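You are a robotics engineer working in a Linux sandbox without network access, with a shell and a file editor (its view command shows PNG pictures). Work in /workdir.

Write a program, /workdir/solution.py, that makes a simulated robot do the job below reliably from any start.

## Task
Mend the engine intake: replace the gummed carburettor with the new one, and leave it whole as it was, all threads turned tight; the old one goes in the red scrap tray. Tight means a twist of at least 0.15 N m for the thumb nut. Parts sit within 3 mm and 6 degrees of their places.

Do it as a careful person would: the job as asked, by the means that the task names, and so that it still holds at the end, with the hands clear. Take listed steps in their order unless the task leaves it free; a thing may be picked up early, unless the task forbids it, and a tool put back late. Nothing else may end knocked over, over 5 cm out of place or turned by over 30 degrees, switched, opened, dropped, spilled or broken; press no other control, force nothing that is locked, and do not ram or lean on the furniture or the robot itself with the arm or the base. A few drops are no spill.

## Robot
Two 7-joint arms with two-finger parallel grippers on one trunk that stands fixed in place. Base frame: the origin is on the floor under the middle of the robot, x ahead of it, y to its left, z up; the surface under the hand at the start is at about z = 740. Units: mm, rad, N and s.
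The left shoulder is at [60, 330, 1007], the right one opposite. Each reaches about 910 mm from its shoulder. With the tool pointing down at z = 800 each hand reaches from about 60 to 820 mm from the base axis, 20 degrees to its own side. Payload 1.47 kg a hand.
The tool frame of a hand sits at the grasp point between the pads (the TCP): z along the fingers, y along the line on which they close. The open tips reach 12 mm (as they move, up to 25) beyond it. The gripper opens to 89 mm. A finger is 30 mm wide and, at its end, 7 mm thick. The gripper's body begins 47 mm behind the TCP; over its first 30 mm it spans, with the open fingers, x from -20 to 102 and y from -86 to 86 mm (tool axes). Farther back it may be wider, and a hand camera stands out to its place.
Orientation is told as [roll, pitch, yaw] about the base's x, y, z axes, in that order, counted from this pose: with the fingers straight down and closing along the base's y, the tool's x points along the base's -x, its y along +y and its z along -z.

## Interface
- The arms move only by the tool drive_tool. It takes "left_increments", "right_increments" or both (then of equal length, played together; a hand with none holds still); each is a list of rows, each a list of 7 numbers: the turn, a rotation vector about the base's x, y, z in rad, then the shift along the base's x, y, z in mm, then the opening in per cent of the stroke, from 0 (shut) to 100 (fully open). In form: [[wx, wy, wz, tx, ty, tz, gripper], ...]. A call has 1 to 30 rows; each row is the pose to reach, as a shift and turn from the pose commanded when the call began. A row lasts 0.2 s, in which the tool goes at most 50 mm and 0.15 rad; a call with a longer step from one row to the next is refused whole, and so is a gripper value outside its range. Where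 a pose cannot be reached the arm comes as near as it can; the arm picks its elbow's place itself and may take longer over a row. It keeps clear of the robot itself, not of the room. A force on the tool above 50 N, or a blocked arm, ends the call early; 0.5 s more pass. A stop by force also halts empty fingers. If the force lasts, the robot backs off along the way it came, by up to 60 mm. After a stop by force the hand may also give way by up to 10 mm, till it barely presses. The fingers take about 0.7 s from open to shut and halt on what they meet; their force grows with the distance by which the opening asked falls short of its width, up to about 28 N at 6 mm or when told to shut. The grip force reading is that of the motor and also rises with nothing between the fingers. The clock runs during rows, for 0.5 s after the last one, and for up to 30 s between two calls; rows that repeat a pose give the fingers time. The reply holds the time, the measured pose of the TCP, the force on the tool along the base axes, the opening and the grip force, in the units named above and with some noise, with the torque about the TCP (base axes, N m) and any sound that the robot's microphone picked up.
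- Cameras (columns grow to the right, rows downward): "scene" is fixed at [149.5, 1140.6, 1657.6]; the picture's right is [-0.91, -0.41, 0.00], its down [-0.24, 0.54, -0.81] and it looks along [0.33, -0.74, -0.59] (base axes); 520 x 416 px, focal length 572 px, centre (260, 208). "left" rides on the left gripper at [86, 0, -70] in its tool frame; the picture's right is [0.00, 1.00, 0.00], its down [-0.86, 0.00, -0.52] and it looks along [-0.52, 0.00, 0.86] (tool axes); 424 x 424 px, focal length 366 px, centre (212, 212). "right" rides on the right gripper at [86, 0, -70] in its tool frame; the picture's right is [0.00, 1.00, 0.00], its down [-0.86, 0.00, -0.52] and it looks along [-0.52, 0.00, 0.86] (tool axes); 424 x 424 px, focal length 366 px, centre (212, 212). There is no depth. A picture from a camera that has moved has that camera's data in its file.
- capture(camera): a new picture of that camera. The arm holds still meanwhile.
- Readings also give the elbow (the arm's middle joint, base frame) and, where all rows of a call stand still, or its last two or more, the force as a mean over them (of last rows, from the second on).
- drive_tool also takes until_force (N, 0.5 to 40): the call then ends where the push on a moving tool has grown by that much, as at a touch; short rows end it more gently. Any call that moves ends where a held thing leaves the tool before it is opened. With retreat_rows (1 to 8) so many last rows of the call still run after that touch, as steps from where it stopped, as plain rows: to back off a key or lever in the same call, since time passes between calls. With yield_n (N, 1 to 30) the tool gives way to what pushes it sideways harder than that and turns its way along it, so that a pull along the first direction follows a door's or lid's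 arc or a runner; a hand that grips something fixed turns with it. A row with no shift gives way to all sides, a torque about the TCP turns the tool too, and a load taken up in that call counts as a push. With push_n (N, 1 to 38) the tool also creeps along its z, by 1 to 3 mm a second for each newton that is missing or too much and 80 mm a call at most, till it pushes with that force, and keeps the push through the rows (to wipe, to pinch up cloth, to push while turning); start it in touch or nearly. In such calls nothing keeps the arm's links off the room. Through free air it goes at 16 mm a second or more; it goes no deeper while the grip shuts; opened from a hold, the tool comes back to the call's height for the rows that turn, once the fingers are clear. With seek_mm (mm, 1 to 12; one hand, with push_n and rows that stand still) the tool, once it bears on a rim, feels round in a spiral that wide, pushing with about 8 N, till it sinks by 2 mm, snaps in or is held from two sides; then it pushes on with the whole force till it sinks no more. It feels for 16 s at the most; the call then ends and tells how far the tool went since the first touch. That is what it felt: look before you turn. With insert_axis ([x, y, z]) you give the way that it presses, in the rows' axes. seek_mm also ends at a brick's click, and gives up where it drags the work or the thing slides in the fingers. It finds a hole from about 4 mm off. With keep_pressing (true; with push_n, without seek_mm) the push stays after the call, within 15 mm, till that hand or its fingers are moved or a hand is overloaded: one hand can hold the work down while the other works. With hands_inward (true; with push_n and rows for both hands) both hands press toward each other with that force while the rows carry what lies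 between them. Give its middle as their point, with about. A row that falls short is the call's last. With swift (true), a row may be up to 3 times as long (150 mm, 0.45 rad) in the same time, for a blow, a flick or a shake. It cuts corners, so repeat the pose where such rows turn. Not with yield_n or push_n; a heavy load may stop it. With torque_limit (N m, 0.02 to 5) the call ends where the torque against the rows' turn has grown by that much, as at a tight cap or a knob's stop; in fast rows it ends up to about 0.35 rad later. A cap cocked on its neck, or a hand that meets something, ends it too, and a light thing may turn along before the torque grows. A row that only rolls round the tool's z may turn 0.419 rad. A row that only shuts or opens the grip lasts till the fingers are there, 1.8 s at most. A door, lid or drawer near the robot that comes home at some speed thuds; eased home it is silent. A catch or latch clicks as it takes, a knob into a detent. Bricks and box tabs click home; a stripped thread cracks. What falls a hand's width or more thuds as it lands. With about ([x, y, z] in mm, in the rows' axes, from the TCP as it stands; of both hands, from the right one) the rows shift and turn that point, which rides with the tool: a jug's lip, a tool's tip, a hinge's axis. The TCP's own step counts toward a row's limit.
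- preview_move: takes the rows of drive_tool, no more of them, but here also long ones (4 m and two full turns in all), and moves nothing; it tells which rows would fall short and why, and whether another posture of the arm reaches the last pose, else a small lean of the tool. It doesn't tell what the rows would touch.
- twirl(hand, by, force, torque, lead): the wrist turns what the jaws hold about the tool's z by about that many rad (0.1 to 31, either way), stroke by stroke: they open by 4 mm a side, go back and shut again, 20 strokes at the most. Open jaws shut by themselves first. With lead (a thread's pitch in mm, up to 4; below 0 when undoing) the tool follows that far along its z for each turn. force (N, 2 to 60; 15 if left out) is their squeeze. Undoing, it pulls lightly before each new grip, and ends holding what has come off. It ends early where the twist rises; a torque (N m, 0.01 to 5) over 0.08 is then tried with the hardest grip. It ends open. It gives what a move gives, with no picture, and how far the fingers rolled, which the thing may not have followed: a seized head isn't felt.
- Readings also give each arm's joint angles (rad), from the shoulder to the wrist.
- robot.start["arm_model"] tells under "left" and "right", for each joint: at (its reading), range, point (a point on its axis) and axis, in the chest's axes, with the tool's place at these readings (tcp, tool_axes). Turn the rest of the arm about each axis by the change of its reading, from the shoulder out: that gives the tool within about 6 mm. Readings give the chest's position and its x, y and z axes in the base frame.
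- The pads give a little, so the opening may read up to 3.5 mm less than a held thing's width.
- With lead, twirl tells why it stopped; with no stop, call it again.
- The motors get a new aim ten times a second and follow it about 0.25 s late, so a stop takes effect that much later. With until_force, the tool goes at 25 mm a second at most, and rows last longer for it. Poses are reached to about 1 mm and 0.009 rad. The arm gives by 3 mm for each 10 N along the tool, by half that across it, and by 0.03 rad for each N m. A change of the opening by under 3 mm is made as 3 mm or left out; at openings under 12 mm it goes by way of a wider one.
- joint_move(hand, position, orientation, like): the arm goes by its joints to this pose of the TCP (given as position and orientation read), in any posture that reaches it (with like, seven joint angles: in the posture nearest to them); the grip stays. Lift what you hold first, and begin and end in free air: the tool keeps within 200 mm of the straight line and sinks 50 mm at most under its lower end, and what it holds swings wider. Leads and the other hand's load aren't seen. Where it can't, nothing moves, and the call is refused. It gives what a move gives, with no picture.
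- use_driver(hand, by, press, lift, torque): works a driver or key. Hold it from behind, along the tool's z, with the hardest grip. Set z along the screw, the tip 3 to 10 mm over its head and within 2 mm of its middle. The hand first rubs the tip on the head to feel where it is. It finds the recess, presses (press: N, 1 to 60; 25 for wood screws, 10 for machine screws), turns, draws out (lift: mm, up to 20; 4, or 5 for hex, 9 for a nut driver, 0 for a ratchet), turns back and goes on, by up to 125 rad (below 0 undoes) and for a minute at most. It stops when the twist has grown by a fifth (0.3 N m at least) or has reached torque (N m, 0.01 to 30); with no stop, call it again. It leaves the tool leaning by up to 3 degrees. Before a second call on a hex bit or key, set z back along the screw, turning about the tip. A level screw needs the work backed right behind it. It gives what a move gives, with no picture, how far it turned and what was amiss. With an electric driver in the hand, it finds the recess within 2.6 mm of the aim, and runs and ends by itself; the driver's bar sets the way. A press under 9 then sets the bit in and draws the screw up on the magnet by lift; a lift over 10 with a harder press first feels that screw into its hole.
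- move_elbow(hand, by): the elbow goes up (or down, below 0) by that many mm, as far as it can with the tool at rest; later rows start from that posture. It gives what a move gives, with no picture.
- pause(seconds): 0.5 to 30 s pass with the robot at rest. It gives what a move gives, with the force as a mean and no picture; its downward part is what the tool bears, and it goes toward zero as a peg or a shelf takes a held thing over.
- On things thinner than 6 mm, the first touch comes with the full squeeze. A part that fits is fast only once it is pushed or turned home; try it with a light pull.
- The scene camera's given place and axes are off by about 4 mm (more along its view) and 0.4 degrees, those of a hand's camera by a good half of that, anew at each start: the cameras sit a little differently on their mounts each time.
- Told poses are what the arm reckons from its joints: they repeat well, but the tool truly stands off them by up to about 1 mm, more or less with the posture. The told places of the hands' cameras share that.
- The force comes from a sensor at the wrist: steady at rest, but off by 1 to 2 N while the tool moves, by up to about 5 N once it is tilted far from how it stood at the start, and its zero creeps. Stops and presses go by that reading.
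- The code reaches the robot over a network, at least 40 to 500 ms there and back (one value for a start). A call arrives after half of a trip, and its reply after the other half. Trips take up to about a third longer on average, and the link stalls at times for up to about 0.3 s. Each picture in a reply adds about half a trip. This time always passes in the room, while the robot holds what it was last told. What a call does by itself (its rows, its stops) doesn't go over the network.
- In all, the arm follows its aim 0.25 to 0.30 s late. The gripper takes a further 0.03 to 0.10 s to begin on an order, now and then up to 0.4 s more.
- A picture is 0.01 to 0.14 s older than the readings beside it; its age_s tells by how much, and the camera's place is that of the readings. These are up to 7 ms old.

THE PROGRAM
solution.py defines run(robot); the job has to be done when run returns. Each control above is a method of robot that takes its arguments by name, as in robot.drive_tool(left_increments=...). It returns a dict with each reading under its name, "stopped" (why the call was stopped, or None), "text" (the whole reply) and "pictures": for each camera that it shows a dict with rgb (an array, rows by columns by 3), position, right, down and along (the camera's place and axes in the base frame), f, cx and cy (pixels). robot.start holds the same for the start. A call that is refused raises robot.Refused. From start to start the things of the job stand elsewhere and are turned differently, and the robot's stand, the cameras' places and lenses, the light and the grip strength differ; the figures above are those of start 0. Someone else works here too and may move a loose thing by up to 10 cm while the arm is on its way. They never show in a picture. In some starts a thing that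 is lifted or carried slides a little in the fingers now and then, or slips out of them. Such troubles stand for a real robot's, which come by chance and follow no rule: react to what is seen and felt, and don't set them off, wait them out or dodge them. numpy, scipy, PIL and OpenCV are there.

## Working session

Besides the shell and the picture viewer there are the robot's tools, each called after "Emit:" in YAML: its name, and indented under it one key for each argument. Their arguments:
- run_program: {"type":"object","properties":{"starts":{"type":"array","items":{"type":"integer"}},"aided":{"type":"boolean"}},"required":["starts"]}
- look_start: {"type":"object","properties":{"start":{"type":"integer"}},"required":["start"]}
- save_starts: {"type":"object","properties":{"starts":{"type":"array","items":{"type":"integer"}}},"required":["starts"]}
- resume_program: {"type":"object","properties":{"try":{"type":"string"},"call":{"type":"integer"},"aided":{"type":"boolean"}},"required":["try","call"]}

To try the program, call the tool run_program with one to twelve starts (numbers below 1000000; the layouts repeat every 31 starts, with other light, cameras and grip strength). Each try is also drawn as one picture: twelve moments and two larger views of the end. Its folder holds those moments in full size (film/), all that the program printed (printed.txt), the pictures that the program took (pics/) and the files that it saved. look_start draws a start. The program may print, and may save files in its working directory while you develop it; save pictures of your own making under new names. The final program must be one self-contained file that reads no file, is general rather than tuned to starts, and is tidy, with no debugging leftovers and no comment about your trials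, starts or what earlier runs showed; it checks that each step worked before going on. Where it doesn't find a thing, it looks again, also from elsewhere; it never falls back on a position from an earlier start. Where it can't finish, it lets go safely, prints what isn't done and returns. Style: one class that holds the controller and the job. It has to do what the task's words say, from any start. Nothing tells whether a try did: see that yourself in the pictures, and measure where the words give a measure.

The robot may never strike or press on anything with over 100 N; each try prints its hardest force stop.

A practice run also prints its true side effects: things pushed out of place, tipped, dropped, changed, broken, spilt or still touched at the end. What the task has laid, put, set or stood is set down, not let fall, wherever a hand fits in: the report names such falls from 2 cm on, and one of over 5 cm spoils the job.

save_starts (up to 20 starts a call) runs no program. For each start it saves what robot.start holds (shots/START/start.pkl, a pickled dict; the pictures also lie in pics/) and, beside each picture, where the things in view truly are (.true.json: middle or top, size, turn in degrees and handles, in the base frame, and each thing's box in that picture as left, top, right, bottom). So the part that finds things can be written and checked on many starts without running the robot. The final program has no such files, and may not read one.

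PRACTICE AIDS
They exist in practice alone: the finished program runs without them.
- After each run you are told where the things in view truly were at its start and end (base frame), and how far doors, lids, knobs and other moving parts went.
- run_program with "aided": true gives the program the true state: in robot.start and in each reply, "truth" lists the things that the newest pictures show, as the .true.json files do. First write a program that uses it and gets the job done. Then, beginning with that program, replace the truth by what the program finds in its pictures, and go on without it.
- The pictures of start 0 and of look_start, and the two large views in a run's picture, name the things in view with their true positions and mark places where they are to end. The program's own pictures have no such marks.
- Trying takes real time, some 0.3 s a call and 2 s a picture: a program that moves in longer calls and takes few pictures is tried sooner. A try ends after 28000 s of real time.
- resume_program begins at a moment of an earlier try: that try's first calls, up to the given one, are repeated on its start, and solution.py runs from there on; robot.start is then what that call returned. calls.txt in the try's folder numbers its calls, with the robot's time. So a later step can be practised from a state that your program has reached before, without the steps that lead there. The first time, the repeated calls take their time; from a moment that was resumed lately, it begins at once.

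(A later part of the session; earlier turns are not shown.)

Emit:
run_program:
  starts: [72,91,80,53,63,67,70,71,51,38]

```text
start 72: the program crashed; ended at 732 s after 326 calls; force stops 1, the hardest at 50 N; side effects: none; picture: runs/035_start72/film.png
truly, at the start (base frame, mm): heat insulator middle [620.0, -170.0, 809.0], turned -90.0 degrees; new carburettor middle [723.0, -3.0, 765.0], turned 115.0 degrees; filter base middle [620.0, -170.0, 874.0], turned -90.0 degrees; air cleaner cover middle [620.0, -170.0, 891.0], turned -90.0 degrees; thumb nut middle [620.0, -143.0, 919.0], turned -90.0 degrees; thumb nut middle [620.0, -197.0, 919.0], turned -90.0 degrees; gummed carburettor middle [611.0, -170.0, 841.0], turned -90.0 degrees; red scrap tray top [517.0, 138.0, 744.0], turned -86.0 degrees
truly, at the end (base frame, mm): heat insulator middle [620.0, -170.0, 809.0], turned -90.0 degrees; new carburettor middle [612.0, -170.0, 841.0], turned -90.0 degrees; filter base middle [621.0, -170.0, 874.0], turned -90.0 degrees; paper element middle [621.0, -170.0, 889.0], turned -90.0 degrees; foam sleeve middle [620.0, -171.0, 887.0], turned -90.0 degrees; air cleaner cover middle [441.0, -89.0, 759.0], turned -148.0 degrees; thumb nut middle [520.0, -340.0, 749.0], turned -66.0 degrees; thumb nut middle [430.0, -220.0, 749.0], turned -41.0 degrees; gummed carburettor middle [519.0, 135.0, 769.0], turned -87.0 degrees; red scrap tray top [517.0, 138.0, 744.0], turned -86.0 degrees; scrap tray middle [517.0, 138.0, 757.0], turned -86.0 degrees; leaflet middle [804.0, -484.0, 873.0], turned -79.0 degrees
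Trouble: the filter base has stayed on the engine.
Trouble: the filter base slipped out of the fingers.
Traceback (most recent call last):
  File "solution.py", line 1569, in run
    IntakeRepair(robot).run()
    ~~~~~~~~~~~~~~~~~~~~~~~^^
  File "solution.py", line 1562, in run
    while steps and self.attempt(*steps[0][1:]):
                    ~~~~~~~~~~~~^^^^^^^^^^^^^^^
  File "solution.py", line 1543, in attempt
    step(*arguments)
    ~~~~^^^^^^^^^^^^
  File "solution.py", line 1505, in fit_cleaner
    for piece in self.filters[STACKS.index(self.base.form):]:
                              ~~~~~~~~~~~~^^^^^^^^^^^^^^^^
ValueError: operands could not be broadcast together with shapes (320,3,3) (496,3,3)

start 91: the program ran to its end; ended at 1223 s after 529 calls; force stops 0; side effects: none; picture: runs/035_start91/film.png
truly, at the start (base frame, mm): heat insulator middle [670.0, -120.0, 809.0], turned -90.0 degrees; new carburettor middle [806.0, -20.0, 765.0], turned 43.0 degrees; filter base middle [670.0, -120.0, 874.0], turned -90.0 degrees; air cleaner cover middle [670.0, -120.0, 891.0], turned -90.0 degrees; thumb nut middle [670.0, -93.0, 919.0], turned -90.0 degrees; thumb nut middle [670.0, -147.0, 919.0], turned -90.0 degrees; gummed carburettor middle [661.0, -120.0, 841.0], turned -90.0 degrees; red scrap tray top [711.0, 158.0, 744.0], turned -77.0 degrees
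truly, at the end (base frame, mm): heat insulator middle [670.0, -120.0, 809.0], turned -90.0 degrees; new carburettor middle [662.0, -120.0, 841.0], turned -90.0 degrees; filter base middle [670.0, -120.0, 874.0], turned -90.0 degrees; air cleaner cover middle [671.0, -120.0, 890.0], turned -90.0 degrees; thumb nut middle [670.0, -93.0, 919.0], turned 97.0 degrees; thumb nut middle [670.0, -147.0, 919.0], turned -26.0 degrees; gummed carburettor middle [719.0, 140.0, 769.0], turned -33.0 degrees; red scrap tray top [711.0, 158.0, 744.0], turned -77.0 degrees
Trouble: the first thumb nut slipped out of the fingers.
The intake is mended.

start 80: the program ran to its end; ended at 1236 s after 524 calls; force stops 0; side effects: none; picture: runs/035_start80/film.png
truly, at the start (base frame, mm): heat insulator middle [570.0, -20.0, 809.0], turned -90.0 degrees; new carburettor middle [535.0, 108.0, 765.0], turned 73.0 degrees; filter base middle [570.0, -20.0, 874.0], turned -90.0 degrees; air cleaner cover middle [570.0, -20.0, 891.0], turned -90.0 degrees; thumb nut middle [570.0, 7.0, 919.0], turned -90.0 degrees; thumb nut middle [570.0, -47.0, 919.0], turned -90.0 degrees; gummed carburettor middle [561.0, -20.0, 841.0], turned -90.0 degrees; red scrap tray top [510.0, 265.0, 744.0], turned -94.0 degrees
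truly, at the end (base frame, mm): heat insulator middle [570.0, -20.0, 809.0], turned -90.0 degrees; new carburettor middle [562.0, -20.0, 841.0], turned -90.0 degrees; filter base middle [569.0, -20.0, 874.0], turned -90.0 degrees; air cleaner cover middle [570.0, -20.0, 891.0], turned -90.0 degrees; thumb nut middle [570.0, 7.0, 919.0], turned 7.0 degrees; thumb nut middle [570.0, -47.0, 919.0], turned 140.0 degrees; gummed carburettor middle [515.0, 267.0, 769.0], turned 86.0 degrees; red scrap tray top [510.0, 265.0, 744.0], turned -94.0 degrees
Trouble: the first thumb nut slipped out of the fingers.
Trouble: the gummed carburettor slipped out of the fingers.
The intake is mended.

start 53: the program ran to its end; ended at 954 s after 475 calls; force stops 0; side effects: none; picture: runs/035_start53/film.png
truly, at the start (base frame, mm): heat insulator middle [570.0, 180.0, 809.0], turned -90.0 degrees; new carburettor middle [540.0, 357.0, 765.0], turned -26.0 degrees; filter base middle [570.0, 180.0, 874.0], turned -90.0 degrees; air cleaner cover middle [570.0, 180.0, 891.0], turned -90.0 degrees; thumb nut middle [570.0, 207.0, 919.0], turned -90.0 degrees; thumb nut middle [570.0, 153.0, 919.0], turned -90.0 degrees; gummed carburettor middle [561.0, 180.0, 841.0], turned -90.0 degrees; red scrap tray top [429.0, 523.0, 744.0], turned -80.0 degrees
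truly, at the end (base frame, mm): heat insulator middle [570.0, 180.0, 809.0], turned -90.0 degrees; new carburettor middle [561.0, 180.0, 841.0], turned -90.0 degrees; filter base middle [571.0, 180.0, 874.0], turned -90.0 degrees; air cleaner cover middle [571.0, 180.0, 890.0], turned -90.0 degrees; thumb nut middle [570.0, 207.0, 919.0], turned -110.0 degrees; thumb nut middle [570.0, 153.0, 919.0], turned -137.0 degrees; gummed carburettor middle [431.0, 528.0, 769.0], turned -80.0 degrees; red scrap tray top [429.0, 523.0, 744.0], turned -80.0 degrees
Trouble: the first thumb nut slipped out of the fingers.
The intake is mended.

start 63: the program ran to its end; ended at 829 s after 394 calls; force stops 0; side effects: none; picture: runs/035_start63/film.png
truly, at the start (base frame, mm): heat insulator middle [670.0, -220.0, 809.0], turned -90.0 degrees; new carburettor middle [745.0, -101.0, 765.0], turned -60.0 degrees; filter base middle [670.0, -220.0, 874.0], turned -90.0 degrees; air cleaner cover middle [670.0, -220.0, 891.0], turned -90.0 degrees; thumb nut middle [670.0, -193.0, 919.0], turned -90.0 degrees; thumb nut middle [670.0, -247.0, 919.0], turned -90.0 degrees; gummed carburettor middle [661.0, -220.0, 841.0], turned -90.0 degrees; red scrap tray top [642.0, 172.0, 744.0], turned -95.0 degrees
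truly, at the end (base frame, mm): heat insulator middle [670.0, -220.0, 809.0], turned -90.0 degrees; new carburettor middle [662.0, -220.0, 841.0], turned -90.0 degrees; filter base middle [608.0, -87.0, 748.0], turned -149.0 degrees; paper element middle [609.0, -87.0, 763.0], turned -149.0 degrees; foam sleeve middle [609.0, -87.0, 761.0], turned -149.0 degrees; air cleaner cover middle [399.0, -69.0, 759.0], turned -53.0 degrees; thumb nut middle [490.0, -140.0, 749.0], turned -34.0 degrees; thumb nut middle [480.0, -270.0, 749.0], turned -47.0 degrees; gummed carburettor middle [643.0, 175.0, 769.0], turned -96.0 degrees; red scrap tray top [642.0, 172.0, 744.0], turned -95.0 degrees
Trouble: the filter base has dropped out of the air cleaner.
Trouble: the hand didn't get where it was sent.
Trouble: the hand didn't get where it was sent.
Trouble: the hand didn't get where it was sent.
Trouble: the hand didn't get where it was sent.
Trouble: the hand didn't get where it was sent.
Trouble: the hand didn't get where it was sent.
Trouble: the hand didn't get where it was sent.
Trouble: the hand didn't get where it was sent.
Trouble: the hand didn't get where it was sent.
Not done: fitting the air cleaner, tightening the first thumb nut, tightening the second thumb nut, the last look.

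start 67: the program ran to its end; ended at 881 s after 457 calls; force stops 0; side effects: none; picture: runs/035_start67/film.png
truly, at the start (base frame, mm): heat insulator middle [670.0, -120.0, 809.0], turned -90.0 degrees; new carburettor middle [639.0, 71.0, 765.0], turned 20.0 degrees; filter base middle [670.0, -120.0, 874.0], turned -90.0 degrees; air cleaner cover middle [670.0, -120.0, 891.0], turned -90.0 degrees; thumb nut middle [670.0, -93.0, 919.0], turned -90.0 degrees; thumb nut middle [670.0, -147.0, 919.0], turned -90.0 degrees; gummed carburettor middle [661.0, -120.0, 841.0], turned -90.0 degrees; red scrap tray top [650.0, 280.0, 744.0], turned -73.0 degrees
truly, at the end (base frame, mm): heat insulator middle [670.0, -120.0, 809.0], turned -90.0 degrees; new carburettor middle [662.0, -120.0, 841.0], turned -90.0 degrees; filter base middle [670.0, -120.0, 874.0], turned -90.0 degrees; air cleaner cover middle [671.0, -120.0, 890.0], turned -90.0 degrees; thumb nut middle [670.0, -93.0, 919.0], turned 70.0 degrees; thumb nut middle [670.0, -147.0, 919.0], turned -117.0 degrees; gummed carburettor middle [651.0, 280.0, 769.0], turned -74.0 degrees
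The intake is mended.

start 70: the program ran to its end; ended at 827 s after 393 calls; force stops 0; side effects: none; picture: runs/035_start70/film.png
truly, at the start (base frame, mm): heat insulator middle [570.0, 80.0, 809.0], turned -90.0 degrees; new carburettor middle [675.0, 215.0, 765.0], turned 92.0 degrees; filter base middle [570.0, 80.0, 874.0], turned -90.0 degrees; air cleaner cover middle [570.0, 80.0, 891.0], turned -90.0 degrees; thumb nut middle [570.0, 107.0, 919.0], turned -90.0 degrees; thumb nut middle [570.0, 53.0, 919.0], turned -90.0 degrees; gummed carburettor middle [561.0, 80.0, 841.0], turned -90.0 degrees; red scrap tray top [439.0, 452.0, 744.0], turned -107.0 degrees; scrap tray middle [439.0, 452.0, 757.0], turned -107.0 degrees
truly, at the end (base frame, mm): heat insulator middle [570.0, 80.0, 809.0], turned -90.0 degrees; new carburettor middle [562.0, 80.0, 841.0], turned -90.0 degrees; filter base middle [570.0, 80.0, 874.0], turned -90.0 degrees; air cleaner cover middle [571.0, 80.0, 890.0], turned -90.0 degrees; thumb nut middle [570.0, 107.0, 919.0], turned 35.0 degrees; thumb nut middle [570.0, 53.0, 919.0], turned 44.0 degrees; gummed carburettor middle [439.0, 452.0, 769.0], turned -106.0 degrees; red scrap tray top [439.0, 452.0, 744.0], turned -107.0 degrees; scrap tray middle [439.0, 452.0, 757.0], turned -107.0 degrees
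The intake is mended.

start 71: the program ran to its end; ended at 944 s after 443 calls; force stops 0; side effects: none; picture: runs/035_start71/film.png
truly, at the start (base frame, mm): heat insulator middle [570.0, -20.0, 809.0], turned -90.0 degrees; new carburettor middle [596.0, 174.0, 765.0], turned 70.0 degrees; filter base middle [570.0, -20.0, 874.0], turned -90.0 degrees; air cleaner cover middle [570.0, -20.0, 891.0], turned -90.0 degrees; thumb nut middle [570.0, 7.0, 919.0], turned -90.0 degrees; thumb nut middle [570.0, -47.0, 919.0], turned -90.0 degrees; gummed carburettor middle [561.0, -20.0, 841.0], turned -90.0 degrees; red scrap tray top [529.0, 368.0, 744.0], turned -123.0 degrees
truly, at the end (base frame, mm): heat insulator middle [570.0, -20.0, 809.0], turned -90.0 degrees; new carburettor middle [562.0, -20.0, 841.0], turned -90.0 degrees; filter base middle [571.0, -20.0, 874.0], turned -90.0 degrees; air cleaner cover middle [571.0, -20.0, 890.0], turned -90.0 degrees; thumb nut middle [570.0, 7.0, 919.0], turned -118.0 degrees; thumb nut middle [570.0, -47.0, 919.0], turned -63.0 degrees; gummed carburettor middle [530.0, 369.0, 769.0], turned -123.0 degrees; red scrap tray top [529.0, 368.0, 744.0], turned -123.0 degrees
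The intake is mended.

start 51: the program ran to its end; ended at 785 s after 410 calls; force stops 0; side effects: none; picture: runs/035_start51/film.png
truly, at the start (base frame, mm): heat insulator middle [570.0, 80.0, 809.0], turned -90.0 degrees; new carburettor middle [709.0, 229.0, 765.0], turned -30.0 degrees; filter base middle [570.0, 80.0, 874.0], turned -90.0 degrees; air cleaner cover middle [570.0, 80.0, 891.0], turned -90.0 degrees; thumb nut middle [570.0, 107.0, 919.0], turned -90.0 degrees; thumb nut middle [570.0, 53.0, 919.0], turned -90.0 degrees; gummed carburettor middle [561.0, 80.0, 841.0], turned -90.0 degrees; red scrap tray top [436.0, 361.0, 744.0], turned -60.0 degrees; scrap tray middle [436.0, 361.0, 757.0], turned -60.0 degrees; leaflet middle [766.0, -126.0, 873.0], turned -87.0 degrees
truly, at the end (base frame, mm): heat insulator middle [570.0, 80.0, 809.0], turned -90.0 degrees; new carburettor middle [562.0, 80.0, 841.0], turned -90.0 degrees; filter base middle [396.0, 7.0, 748.0], turned -112.0 degrees; paper element middle [397.0, 7.0, 763.0], turned -112.0 degrees; foam sleeve middle [389.0, -1.0, 797.0], turned -145.0 degrees; thumb nut middle [490.0, -100.0, 749.0], turned -56.0 degrees; gummed carburettor middle [439.0, 363.0, 769.0], turned -59.0 degrees; scrap tray middle [436.0, 361.0, 757.0], turned -60.0 degrees
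Trouble: the filter base has dropped out of the air cleaner.
Trouble: the filter base doesn't show between the fingers.
Trouble: the filter base doesn't show between the fingers.
Trouble: the filter base doesn't show between the fingers.
Trouble: the filter base doesn't show between the fingers.
Trouble: the filter base doesn't show between the fingers.
Trouble: the filter base doesn't show between the fingers.
Trouble: the hand didn't get where it was sent.
Trouble: the hand didn't get where it was sent.
Trouble: the hand didn't get where it was sent.
Not done: fitting the air cleaner, tightening the first thumb nut, tightening the second thumb nut, the last look.

start 38: the program ran to its end; ended at 1054 s after 534 calls; force stops 0; side effects: none; picture: runs/035_start38/film.png
truly, at the start (base frame, mm): heat insulator middle [670.0, -120.0, 809.0], turned -90.0 degrees; new carburettor middle [755.0, 88.0, 765.0], turned -85.0 degrees; filter base middle [670.0, -120.0, 874.0], turned -90.0 degrees; air cleaner cover middle [670.0, -120.0, 891.0], turned -90.0 degrees; thumb nut middle [670.0, -93.0, 919.0], turned -90.0 degrees; thumb nut middle [670.0, -147.0, 919.0], turned -90.0 degrees; gummed carburettor middle [661.0, -120.0, 841.0], turned -90.0 degrees; red scrap tray top [577.0, 124.0, 744.0], turned 102.0 degrees
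truly, at the end (base frame, mm): heat insulator middle [670.0, -120.0, 809.0], turned -90.0 degrees; new carburettor middle [662.0, -120.0, 841.0], turned -90.0 degrees; filter base middle [670.0, -121.0, 874.0], turned -90.0 degrees; air cleaner cover middle [670.0, -120.0, 891.0], turned -90.0 degrees; thumb nut middle [670.0, -93.0, 919.0], turned -160.0 degrees; thumb nut middle [670.0, -147.0, 919.0], turned -59.0 degrees; gummed carburettor middle [576.0, 118.0, 769.0], turned -77.0 degrees; red scrap tray top [577.0, 124.0, 744.0], turned 102.0 degrees
Trouble: the first thumb nut slipped out of the fingers.
The intake is mended.
```

```bash
cd /workdir; head -c 1500 runs/035_start63/calls.txt; echo; grep -n "" runs/035_start63/calls.txt | sed -n '290,394p' | cut -c1-200; ls runs/035_start63/pics | grep png | sort -n | tail -32 | tr '\n' ' '
```

```text
1 5.4 s joint_move
2 7.9 s joint_move
3 9.0 s drive_tool
4 10.3 s pause
5 10.7 s capture
6 12.5 s joint_move
7 13.9 s drive_tool
8 15.2 s pause
9 15.5 s capture
10 17.7 s drive_tool
11 20.6 s joint_move
12 21.9 s drive_tool
13 23.2 s pause
14 23.5 s capture
15 25.9 s drive_tool
16 28.7 s joint_move
17 30.0 s drive_tool
18 31.4 s pause
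19 31.7 s capture
20 34.0 s drive_tool
21 35.3 s drive_tool
22 40.3 s drive_tool
23 41.9 s drive_tool
24 43.2 s drive_tool
25 59.5 s drive_tool
26 63.2 s joint_move
27 65.3 s drive_tool
28 66.6 s pause
29 66.9 s capture
30 72.2 s drive_tool
31 75.8 s joint_move
32 78.7 s joint_move
33 80.5 s drive_tool
34 81.9 s pause
35 82.2 s capture
36 84.6 s drive_tool
37 87.4 s joint_move
38 93.5 s joint_move
39 95.1 s drive_tool
40 97.3 s drive_tool
41 98.6 s drive_tool
42 99.8 s drive_tool
43 100.9 s drive_tool
44 102.2 s drive_tool
45 105.9 s drive_tool
46 107.4 s drive_tool
47 108.5 s drive_tool
48 109.7 s drive_tool
49 110.8 s drive_tool
50 114.5 s drive_tool
51 116.0 s drive_tool
52 119.7 s drive_tool
53 121.2 s drive_tool
54 122.2 s drive_tool
55 123.5 s drive_tool
56 124.5 s drive_tool
57 128.3 s drive_tool
58 129.6 s drive_tool
59 133.3 s drive_tool
60 134.8 s drive_tool
61 135.9 s drive_tool
62 137.2 s drive_tool
63 138.2 s drive_tool
64 141.9 s drive_tool
65 143.2 s drive_tool
66 146.8 s drive_tool
67 148.3 s drive_tool
68 149.4 s drive_tool
69 150.7 s drive_tool
70 151.8 s drive_tool
71 155.7 s drive_tool
72 157.1 s drive_tool
73 160.7 s drive_t
290:290 623.8 s drive_tool
291:291 628.6 s drive_tool
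292:292 630.7 s drive_tool
293:293 632.6 s drive_tool
294:294 633.9 s drive_tool
295:295 635.3 s drive_tool
296:296 636.7 s pause
297:297 637.0 s capture
298:298 639.6 s drive_tool
299:299 645.2 s joint_move
300:300 646.5 s drive_tool
301:301 647.9 s pause
302:302 648.4 s capture
303:303 655.0 s joint_move
304:304 656.8 s drive_tool
305:305 658.2 s pause
306:306 658.5 s capture
307:307 661.7 s drive_tool
308:308 666.4 s joint_move
309:309 668.3 s drive_tool
310:310 669.6 s pause
311:311 669.9 s capture
312:312 673.4 s drive_tool
313:313 677.3 s joint_move
314:314 679.9 s drive_tool
315:315 681.3 s pause
316:316 681.6 s capture
317:317 684.3 s drive_tool
318:318 688.1 s drive_tool
319:319 689.2 s drive_tool
320:320 690.8 s drive_tool
321:321 693.0 s drive_tool
322:322 694.1 s joint_move
323:323 696.8 s drive_tool
324:324 698.1 s pause
325:325 698.5 s capture
326:326 700.9 s drive_tool
327:327 704.5 s drive_tool
328:328 705.6 s drive_tool
329:329 707.1 s drive_tool
330:330 709.2 s drive_tool
331:331 710.2 s joint_move
332:332 712.9 s drive_tool
333:333 714.2 s pause
334:334 714.5 s capture
335:335 717.2 s drive_tool
336:336 720.9 s drive_tool
337:337 722.0 s drive_tool
338:338 723.5 s drive_tool
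339:339 725.8 s drive_tool
340:340 727.0 s joint_move
341:341 729.7 s drive_tool
342:342 731.0 s pause
343:343 731.4 s capture
344:344 733.7 s drive_tool
345:345 737.5 s drive_tool
346:346 738.6 s drive_tool
347:347 740.1 s drive_tool
348:348 742.3 s drive_tool
349:349 743.5 s joint_move
350:350 746.1 s drive_tool
351:351 747.5 s pause
352:352 747.8 s capture
353:353 750.6 s drive_tool
354:354 754.4 s drive_tool
355:355 755.5 s drive_tool
356:356 757.1 s drive_tool
357:357 759.3 s drive_tool
358:358 760.4 s joint_move
359:359 763.1 s drive_tool
360:360 764.5 s pause
361:361 764.8 s capture
362:362 767.7 s drive_tool
363:363 771.4 s drive_tool
364:364 772.5 s drive_tool
365:365 774.0 s drive_tool
366:366 776.0 s drive_tool
367:367 777.2 s joint_move
368:368 780.0 s drive_tool
369:369 781.3 s pause
370:370 781.6 s capture
371:371 784.2 s drive_tool
372:372 788.0 s drive_tool
373:373 789.0 s drive_tool
374:374 790.5 s drive_tool
375:375 792.9 s drive_tool
376:376 793.9 s joint_move
377:377 796.7 s drive_tool
378:378 798.0 s pause
379:379 798.3 s capture
380:380 800.6 s drive_tool
381:381 804.4 s drive_tool
382:382 805.5 s drive_tool
383:383 807.0 s drive_tool
384:384 809.3 s drive_tool
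385:385 810.5 s joint_move
386:386 813.1 s drive_tool
387:387 814.4 s pause
388:388 814.8 s capture
389:389 817.4 s drive_tool
390:390 821.1 s drive_tool
391:391 822.2 s drive_tool
392:392 823.7 s drive_tool
393:393 825.9 s drive_tool
394:394 828.8 s joint_move
122_right.png 190_right.png 196_right.png 210_right.png 215_right.png 222_left.png 229_right.png 243_right.png 250_left.png 263_left.png 268_left.png 274_left.png 280_right.png 293_right.png 299_right.png 307_right.png 317_right.png 322_right.png 332_right.png 343_right.png 349_right.png 353_right.png 358_right.png 364_right.png 373_right.png 382_right.png 392_right.png 401_right.png 411_right.png 420_right.png 430_right.png 439_right.png 
```

View /workdir/runs/035_start63/film.png

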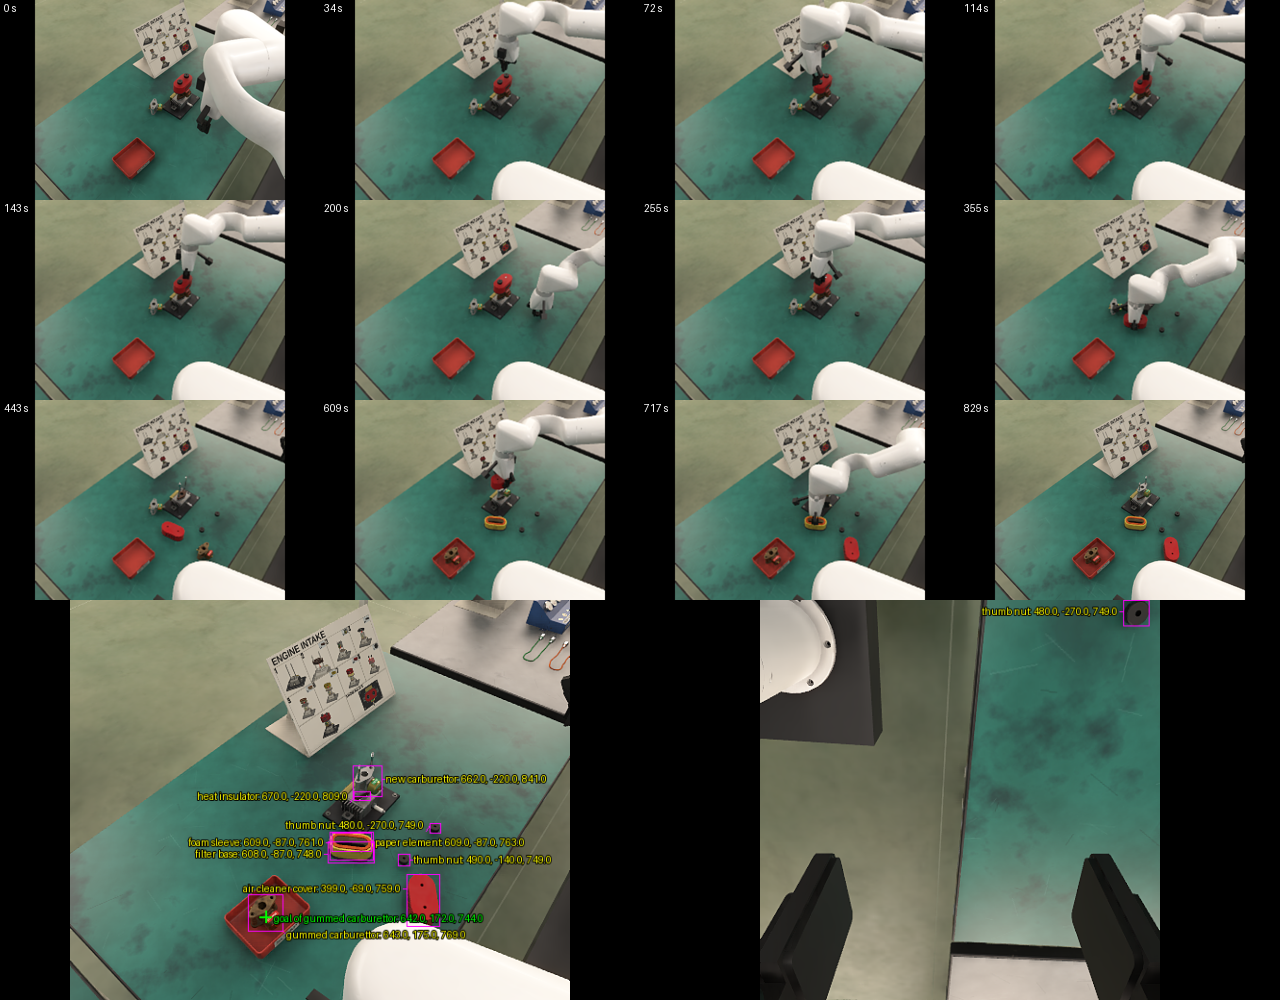

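View /workdir/runs/035_start51/film.png

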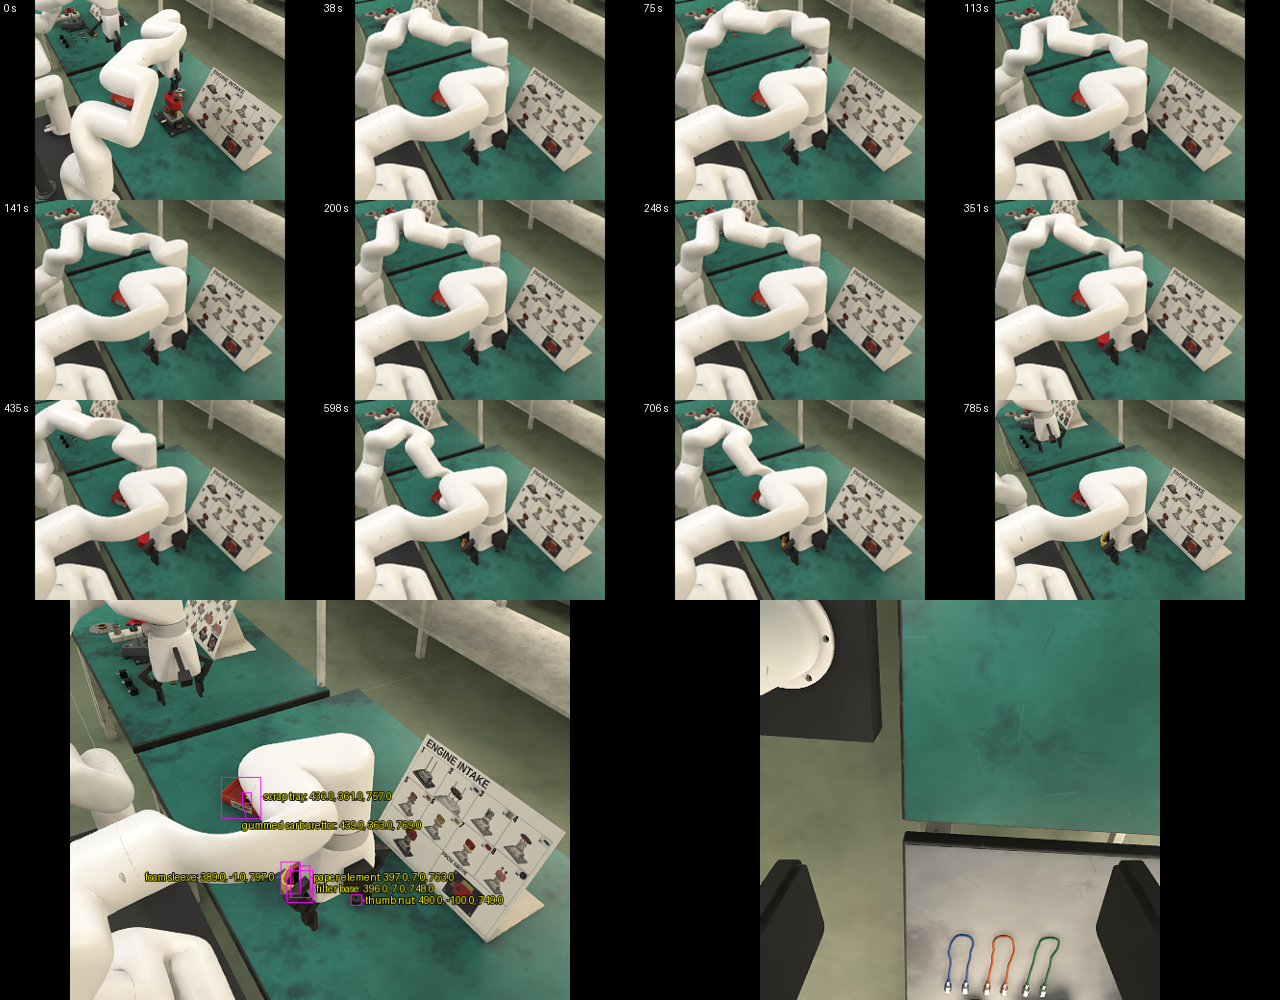

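```bash
cd /workdir && cat dev/hook.py | head -90; cat > dev/t50.py <<'E'
import cv2,glob,json,numpy as np
def pics(run): return sorted(glob.glob(f'/workdir/runs/{run}/pics/*.png'),key=lambda f:int(f.split('/')[-1].split('_')[0]))
ims=[]
def add(f):
    im=cv2.resize(cv2.imread(f),(400,400)); cv2.putText(im,f[18:].replace('/pics',''),(5,18),0,.55,(255,255,255),2); ims.append(im)
for n in (190,196,307,317,322,349,364,373): add(glob.glob(f'/workdir/runs/035_start63/pics/{n}_*.png')[0])
p=pics('035_start51'); print([f.split('/')[-1] for f in p[-34:]])
for f in p[-26:-14:2]: add(f)
p=pics('035_start72'); print([f.split('/')[-1] for f in p[-24:]])
for f in p[-22:-10:2]: add(f)
cv2.imwrite('/workdir/view/a.png',np.vstack([np.hstack(ims[i:i+5]) for i in range(0,20,5)]))
E
python3 dev/t50.py; ls runs/035_start63 runs/035_start63/film; cat runs/035_start63/pics/373_right.json; grep -h -A12 "> take air" runs/034_start4[35]/log.txt | cut -c1-200 | head -5; grep -h -B1 -A9 "> grasp .* air" runs/034_start4[35]/log.txt | cut -c1-210
```

```text
# ---------------- dev hook
import time as _time, traceback as _tb, pickle as _pk
_log=open('log.txt','w'); _state={'t':0,'n':0,'depth':0,'cap':0}
def _p(*a):
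    print('%6.1f #%d'%(_state['t'],_state['n']),' '*_state['depth']+' '.join(str(x) for x in a),file=_log,flush=True)
def _f(T,tool=False):
    if T is None: return 'None'
    if tool: T=T@DOWN
    return '(%.1f %.1f %.1f y%.1f t%.1f)'%(*T[:3,3],np.degrees(yaw_of(T)),np.degrees(tilt_of(T)))
def _a(x):
    if isinstance(x,np.ndarray) and x.shape==(4,4): return _f(x)
    if isinstance(x,np.void): return 'grip%s w%.0f e%.1f'%(_f(x['pose'],True),x['width'],x['effort'])
    if isinstance(x,SimpleNamespace): return getattr(x,'name','view')
    if isinstance(x,(list,tuple)): return '['+','.join(_a(y) for y in x[:3])+']' if len(x)<4 else '[%d]'%len(x)
    if isinstance(x,float): return '%.2f'%x
    return getattr(x,'__name__',str(x))
class _Proxy:
    def __init__(s,r): s._r=r; s.start=r.start; s.Refused=r.Refused
    def __getattr__(s,name):
        def f(**kw):
            _state['n']+=1
            d=getattr(s._r,name)(**kw)
            if name=='capture':
                _state['cap']+=1; _p('capture',kw['camera'],_state['cap'])
                for t in d.get('truth',[]):
                    key=(t['name'],str(t.get('centre',t.get('top'))),t['yaw'],t.get('tilt'))
                    if key not in _seen: _seen.add(key); _p('   TRUE',*key)
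                return d
            _state['t']=d['time_s']
            h=kw.get('hand') or ('left' if 'left_increments' in kw else 'right' if 'right_increments' in kw else _state.get('h','left')); _state['h']=h
            opt={k:v for k,v in kw.items() if not k.endswith('increments') and k not in('hand','position','orientation','like','seconds')}
            extra=[l for l in d['text'].split('\n') if l and not l.startswith(('left_','right_','time_s','chest','left joints','right joints','stops so far'))]
            _p('.',name[:5],h[0],len(kw.get(h+'_increments',[])),opt or '',d[h+'_position'],d[h+'_orientation'],'F',d[h+'_force'],'T',d[h+'_wrist_torque'][2],'w',d[h+'_grip_width'],'q',d[h+'_joint angles'][2],d[h+'_joint angles'][6],extra or '')
            return d
        return f
_seen=set()
def _trace(name,fn):
    def f(self,*a,**k):
        if name!='candidates': _p('>',name,*[_a(x) for x in a])
        _state['depth']+=1; t0=_time.process_time()
        try: r=fn(self,*a,**k)
        except (RuntimeError,LookupError) as e: _p('!!',name,e); raise
        finally: _state['depth']-=1
        if name=='sight': _p('<',name,r,_f(a[0].pose),'mounted' if a[0].mounted else '')
        elif name=='candidates': _p('~ cand',a[0].name,*['%s%.2f/%d'%(_f(c[0]),c[1],[f is c[2] for f in a[0].forms].index(True)) for c in r[:4]],'%.1fs'%(_time.process_time()-t0))
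        elif name=='check_grip': _p('<',name,'grip',_f(a[0].grip,True),'part',_f(a[0].tool@inv(a[0].grip)))
        elif name=='plan': _p('<',name,_a(r),'%.1fs'%(_time.process_time()-t0))
        elif r is not None: _p('<',name,_a(r))
        return r
    return f
for _n,_fn in list(vars(IntakeRepair).items()):
    if callable(_fn) and _n not in('__init__','note','call','drive','move','turn','set_fingers','rest','passage','look','obstacles','on_engine','free_spots','swing','park','attempt','run','map_table','stroke','floor_at','follow','costs','cleared','looks_at','wide_views','in_tray','reach','go_to','locate','check_way','plausible'):
        setattr(IntakeRepair,_n,_trace(_n,_fn))
def _wrapv(name):
    fn=globals()[name]
    def f(*a,**k):
        t0=_time.process_time(); r=fn(*a,**k); b=best_of(r) if isinstance(r,list) else r
        if name=='find_held' or a[1] is INTAKE: _p(' ~',name,_f(b[0]),'%.2f'%b[1],'%.1fs'%(_time.process_time()-t0))
        return r
    globals()[name]=f
for _n in ('find_held','find_resting'): _wrapv(_n)
_FORMS={k:v for k,v in list(globals().items()) if isinstance(v,SimpleNamespace)}
_FORMS.update({'STACKS%d'%i:f for i,f in enumerate(STACKS)})
class _P(_pk.Pickler):
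    def persistent_id(s,o):
        return next((k for k,v in _FORMS.items() if v is o),None) if isinstance(o,SimpleNamespace) else None
class _U(_pk.Unpickler):
    def persistent_load(s,k): return _FORMS[k]
def _dump(job):
    with open('state_%d.pkl'%_state['n'],'wb') as f: _P(f).dump({k:v for k,v in vars(job).items() if k not in('robot','first_views')})
def _load(robot,path):
    j=IntakeRepair.__new__(IntakeRepair); vars(j).update(_U(open(path,'rb')).load()); j.robot=_Proxy(robot); j.first_views=[]
    _state['n']=int(path.split('_')[-1][:-4]); return j
def _dumping(name):
    fn=getattr(IntakeRepair,name)
    def f(self,*a): _dump(self); return fn(self,*a)
    setattr(IntakeRepair,name,f)
for _n in ('attempt','recover'): _dumping(_n)
def run(robot):
    job=IntakeRepair(_Proxy(robot))
    try: job.run()
    except Exception: _tb.print_exc(file=_log); print(_tb.format_exc()[-600:])
    print('t=%.0f'%_state['t'],'engine',_f(job.engine))
import signal as _sig
def _alarm(*a): raise SystemError('dev watchdog: too much CPU')
try: _sig.signal(_sig.SIGPROF,_alarm); _sig.setitimer(_sig.ITIMER_PROF,1200)
except Exception as _e: _p('no timer',_e)
['216_left.png', '221_left.png', '236_left.png', '241_left.png', '246_left.png', '252_left.png', '261_left.png', '271_left.png', '277_left.png', '285_left.png', '297_left.png', '303_left.png', '307_left.png', '312_left.png', '318_left.png', '322_left.png', '327_left.png', '332_left.png', '341_left.png', '348_left.png', '354_left.png', '362_left.png', '370_left.png', '375_left.png', '383_left.png', '391_left.png', '396_left.png', '404_left.png', '412_left.png', '417_left.png', '425_left.png', '433_left.png', '438_left.png', '446_left.png']
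['122_right.png', '190_right.png', '196_right.png', '209_right.png', '214_right.png', '221_right.png', '235_right.png', '240_right.png', '247_left.png', '253_right.png', '268_right.png', '274_left.png', '280_left.png', '286_right.png', '300_right.png', '306_right.png', '316_right.png', '328_right.png', '334_right.png', '346_right.png', '351_right.png', '356_right.png', '365_right.png', '374_right.png']
runs/035_start63:
calls.txt
film
film.png
pics
printed.txt
solution.py

runs/035_start63/film:
00_0s.png
01_34s.png
02_72s.png
03_114s.png
04_143s.png
05_200s.png
06_255s.png
07_355s.png
08_443s.png
09_609s.png
10_717s.png
11_829s.png
{"position": [683.0, -43.5, 896.8], "right": [0.5149, -0.8573, 0.0001], "down": [-0.734, -0.4408, 0.5166], "along": [-0.4429, -0.2661, -0.8563], "f": 366.2, "cx": 212.0, "cy": 212.0, "age_s": 0.119} 291.1 #156  > take air cleaner
 291.1 #156   > plan air cleaner []
 291.1 #156   < plan [right,grip(0.0 0.0 -26.6 y180.0 t0.0) w60 e0.0,(490.0 60.0 784.1 y57.9 t0.0)] 0.1s
 294.3 #157   . drive r 6  [389.4, -39.5, 1040.1] [0.003, -0.004, -0.08] F [0.0, 0.1, -0.1] T 0.0 w 44.4 q 0.77 -2.459 
 296.5 #158   . joint r 0  [570.2, -121.0, 1040.4] [-0.003, 0.0, -1.571] F [-0.1, 0.3, 0.3] T -0.01 w 44.4 q 0.014 -1.18 
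 299.0 #161   < sight True (570.5 -120.9 910.1 y89.8 t0.0) mounted
 299.0 #161   > grasp right air cleaner (570.5 -120.9 883.6 y180.0 t180.0)
 300.5 #162    . drive r 1  [570.3, -121.1, 955.9] [-0.003, 0.0, -1.572] F [-0.1, 0.2, 0.4] T 0.01 w 79.4 q 0.021 -1.178 
 304.0 #163    . drive r 3 {'until_force': 5} [570.4, -120.8, 883.6] [-0.005, 0.0, -1.571] F [0.0, 0.1, 0.5] T -0.01 w 79.4 q 0.026 -1.176 
 305.8 #164    . drive r 1  [570.3, -120.8, 883.8] [-0.003, 0.002, -1.571] F [-0.2, 0.1, 0.5] T -0.01 w 59.1 q 0.026 -1.176 
 306.8 #165    . pause r 0  [570.3, -120.8, 883.8] [-0.003, 0.002, -1.571] F [-0.2, 0.3, 0.4] T -0.01 w 59.1 q 0.026 -1.176 
 306.8 #165    > lift right
 310.1 #166     . drive r 3 {'until_force': 12} [570.4, -121.0, 950.1] [-0.003, 0.002, -1.572] F [0.0, 0.2, -0.9] T -0.01 w 59.1 q 0.033 -1.176 
 310.1 #166  < take [right,(490.0 60.0 784.1 y57.9 t0.0)]
 310.1 #166  > set_down right (490.0 60.0 784.1 y57.9 t0.0)
 310.1 #166   > carry right (489.9 60.2 777.8 y-9.4 t179.8)
--
 489.6 #259     < sight True (490.1 60.4 784.1 y57.4 t0.0) 
 489.6 #259     > grasp right air cleaner (490.1 60.4 757.6 y0.0 t180.0)
 491.0 #260      . drive r 1  [490.0, 60.4, 830.5] [0.0, 0.0, -2.142] F [-0.1, 0.3, 0.0] T 0.0 w 78.8 q 0.024 -0.253 
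 494.4 #261      . drive r 3 {'until_force': 5} [490.1, 60.3, 760.1] [0.0, 0.0, -2.142] F [-0.1, 0.3, 0.0] T -0.02 w 78.8 q 0.028 -0.246 
 496.2 #262      . drive r 1  [490.9, 60.8, 761.6] [0.002, 0.001, -2.142] F [0.5, 0.3, 3.1] T -0.03 w 59.1 q 0.026 -0.246 
 497.3 #263      . pause r 0  [490.9, 60.8, 761.6] [0.002, 0.001, -2.142] F [0.8, 0.7, 2.6] T 0.0 w 59.1 q 0.026 -0.246 
 497.3 #263      > lift right
 498.9 #264       . drive r 2 {'until_force': 12} [490.6, 60.5, 784.7] [0.002, 0.001, -2.142] F [-0.1, 0.3, -1.3] T -0.02 w 59.1 q 0.03 -0.244 
 498.9 #264    < take [right,(570.2 -121.1 910.1 y89.8 t0.0)]
 498.9 #264   < fetch [right,(570.2 -121.1 910.1 y89.8 t0.0)]
 498.9 #264   > hold_over right (570.2 -121.1 910.1 y89.8 t0.0) 55.50
--
 326.3 #161   < sight True (569.7 -120.1 909.6 y90.0 t0.0) mounted
 326.3 #161   > grasp right air cleaner (569.7 -120.1 883.1 y180.0 t180.0)
 328.0 #162    . drive r 1  [569.5, -120.3, 955.3] [-0.002, 0.002, -1.567] F [-0.2, 0.1, 0.1] T 0.0 w 79.6 q 0.021 -1.182 
 331.7 #163    . drive r 3 {'until_force': 5} [569.4, -120.2, 882.9] [-0.002, 0.002, -1.567] F [-0.1, 0.2, 0.4] T 0.01 w 79.6 q 0.028 -1.178 
 333.6 #164    . drive r 1  [569.4, -120.2, 882.9] [0.0, 0.002, -1.567] F [-0.1, 0.0, 0.1] T 0.0 w 59.2 q 0.028 -1.178 
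 334.8 #165    . pause r 0  [569.4, -120.2, 882.9] [0.0, 0.002, -1.567] F [-0.1, 0.0, 0.3] T 0.01 w 59.2 q 0.028 -1.178 
 334.8 #165    > lift right
 338.2 #166     . drive r 3 {'until_force': 12} [569.4, -120.1, 949.0] [0.0, 0.002, -1.567] F [-0.1, -0.1, -1.1] T 0.0 w 59.2 q 0.035 -1.178 
 338.2 #166  < take [right,(490.0 60.0 783.6 y57.9 t0.0)]
 338.2 #166  > set_down right (490.0 60.0 783.6 y57.9 t0.0)
 338.2 #166   > carry right (489.7 60.1 776.9 y-121.9 t179.9)
--
 527.4 #259     < sight True (489.6 60.1 783.6 y59.1 t0.0) 
 527.4 #259     > grasp right air cleaner (489.6 60.1 757.1 y90.0 t180.0)
 529.1 #260      . drive r 1  [489.4, 60.2, 829.4] [0.0, -0.004, -2.11] F [0.1, -0.2, 0.4] T 0.01 w 78.8 q 0.047 -0.272 
 532.7 #261      . drive r 3 {'until_force': 5} [489.6, 59.9, 758.7] [0.0, -0.005, -2.11] F [0.1, 0.1, 0.1] T 0.01 w 78.8 q 0.021 -0.279 
 534.6 #262      . drive r 1  [489.3, 61.0, 761.2] [0.0, 0.0, -2.109] F [-0.6, 0.5, 3.3] T -0.01 w 59.2 q 0.021 -0.281 
 535.8 #263      . pause r 0  [489.3, 61.0, 761.2] [0.0, 0.0, -2.109] F [-0.5, 0.7, 3.4] T -0.02 w 59.2 q 0.021 -0.281 
 535.8 #263      > lift right
 537.5 #264       . drive r 2 {'until_force': 12} [489.0, 60.0, 783.9] [0.0, -0.002, -2.109] F [0.0, -0.2, -1.0] T 0.01 w 59.2 q 0.024 -0.281 
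 537.5 #264    < take [right,(569.7 -120.1 909.6 y90.1 t0.0)]
 537.5 #264   < fetch [right,(569.7 -120.1 909.6 y90.1 t0.0)]
 537.5 #264   > hold_over right (569.7 -120.1 909.6 y90.1 t0.0) 55.50
```

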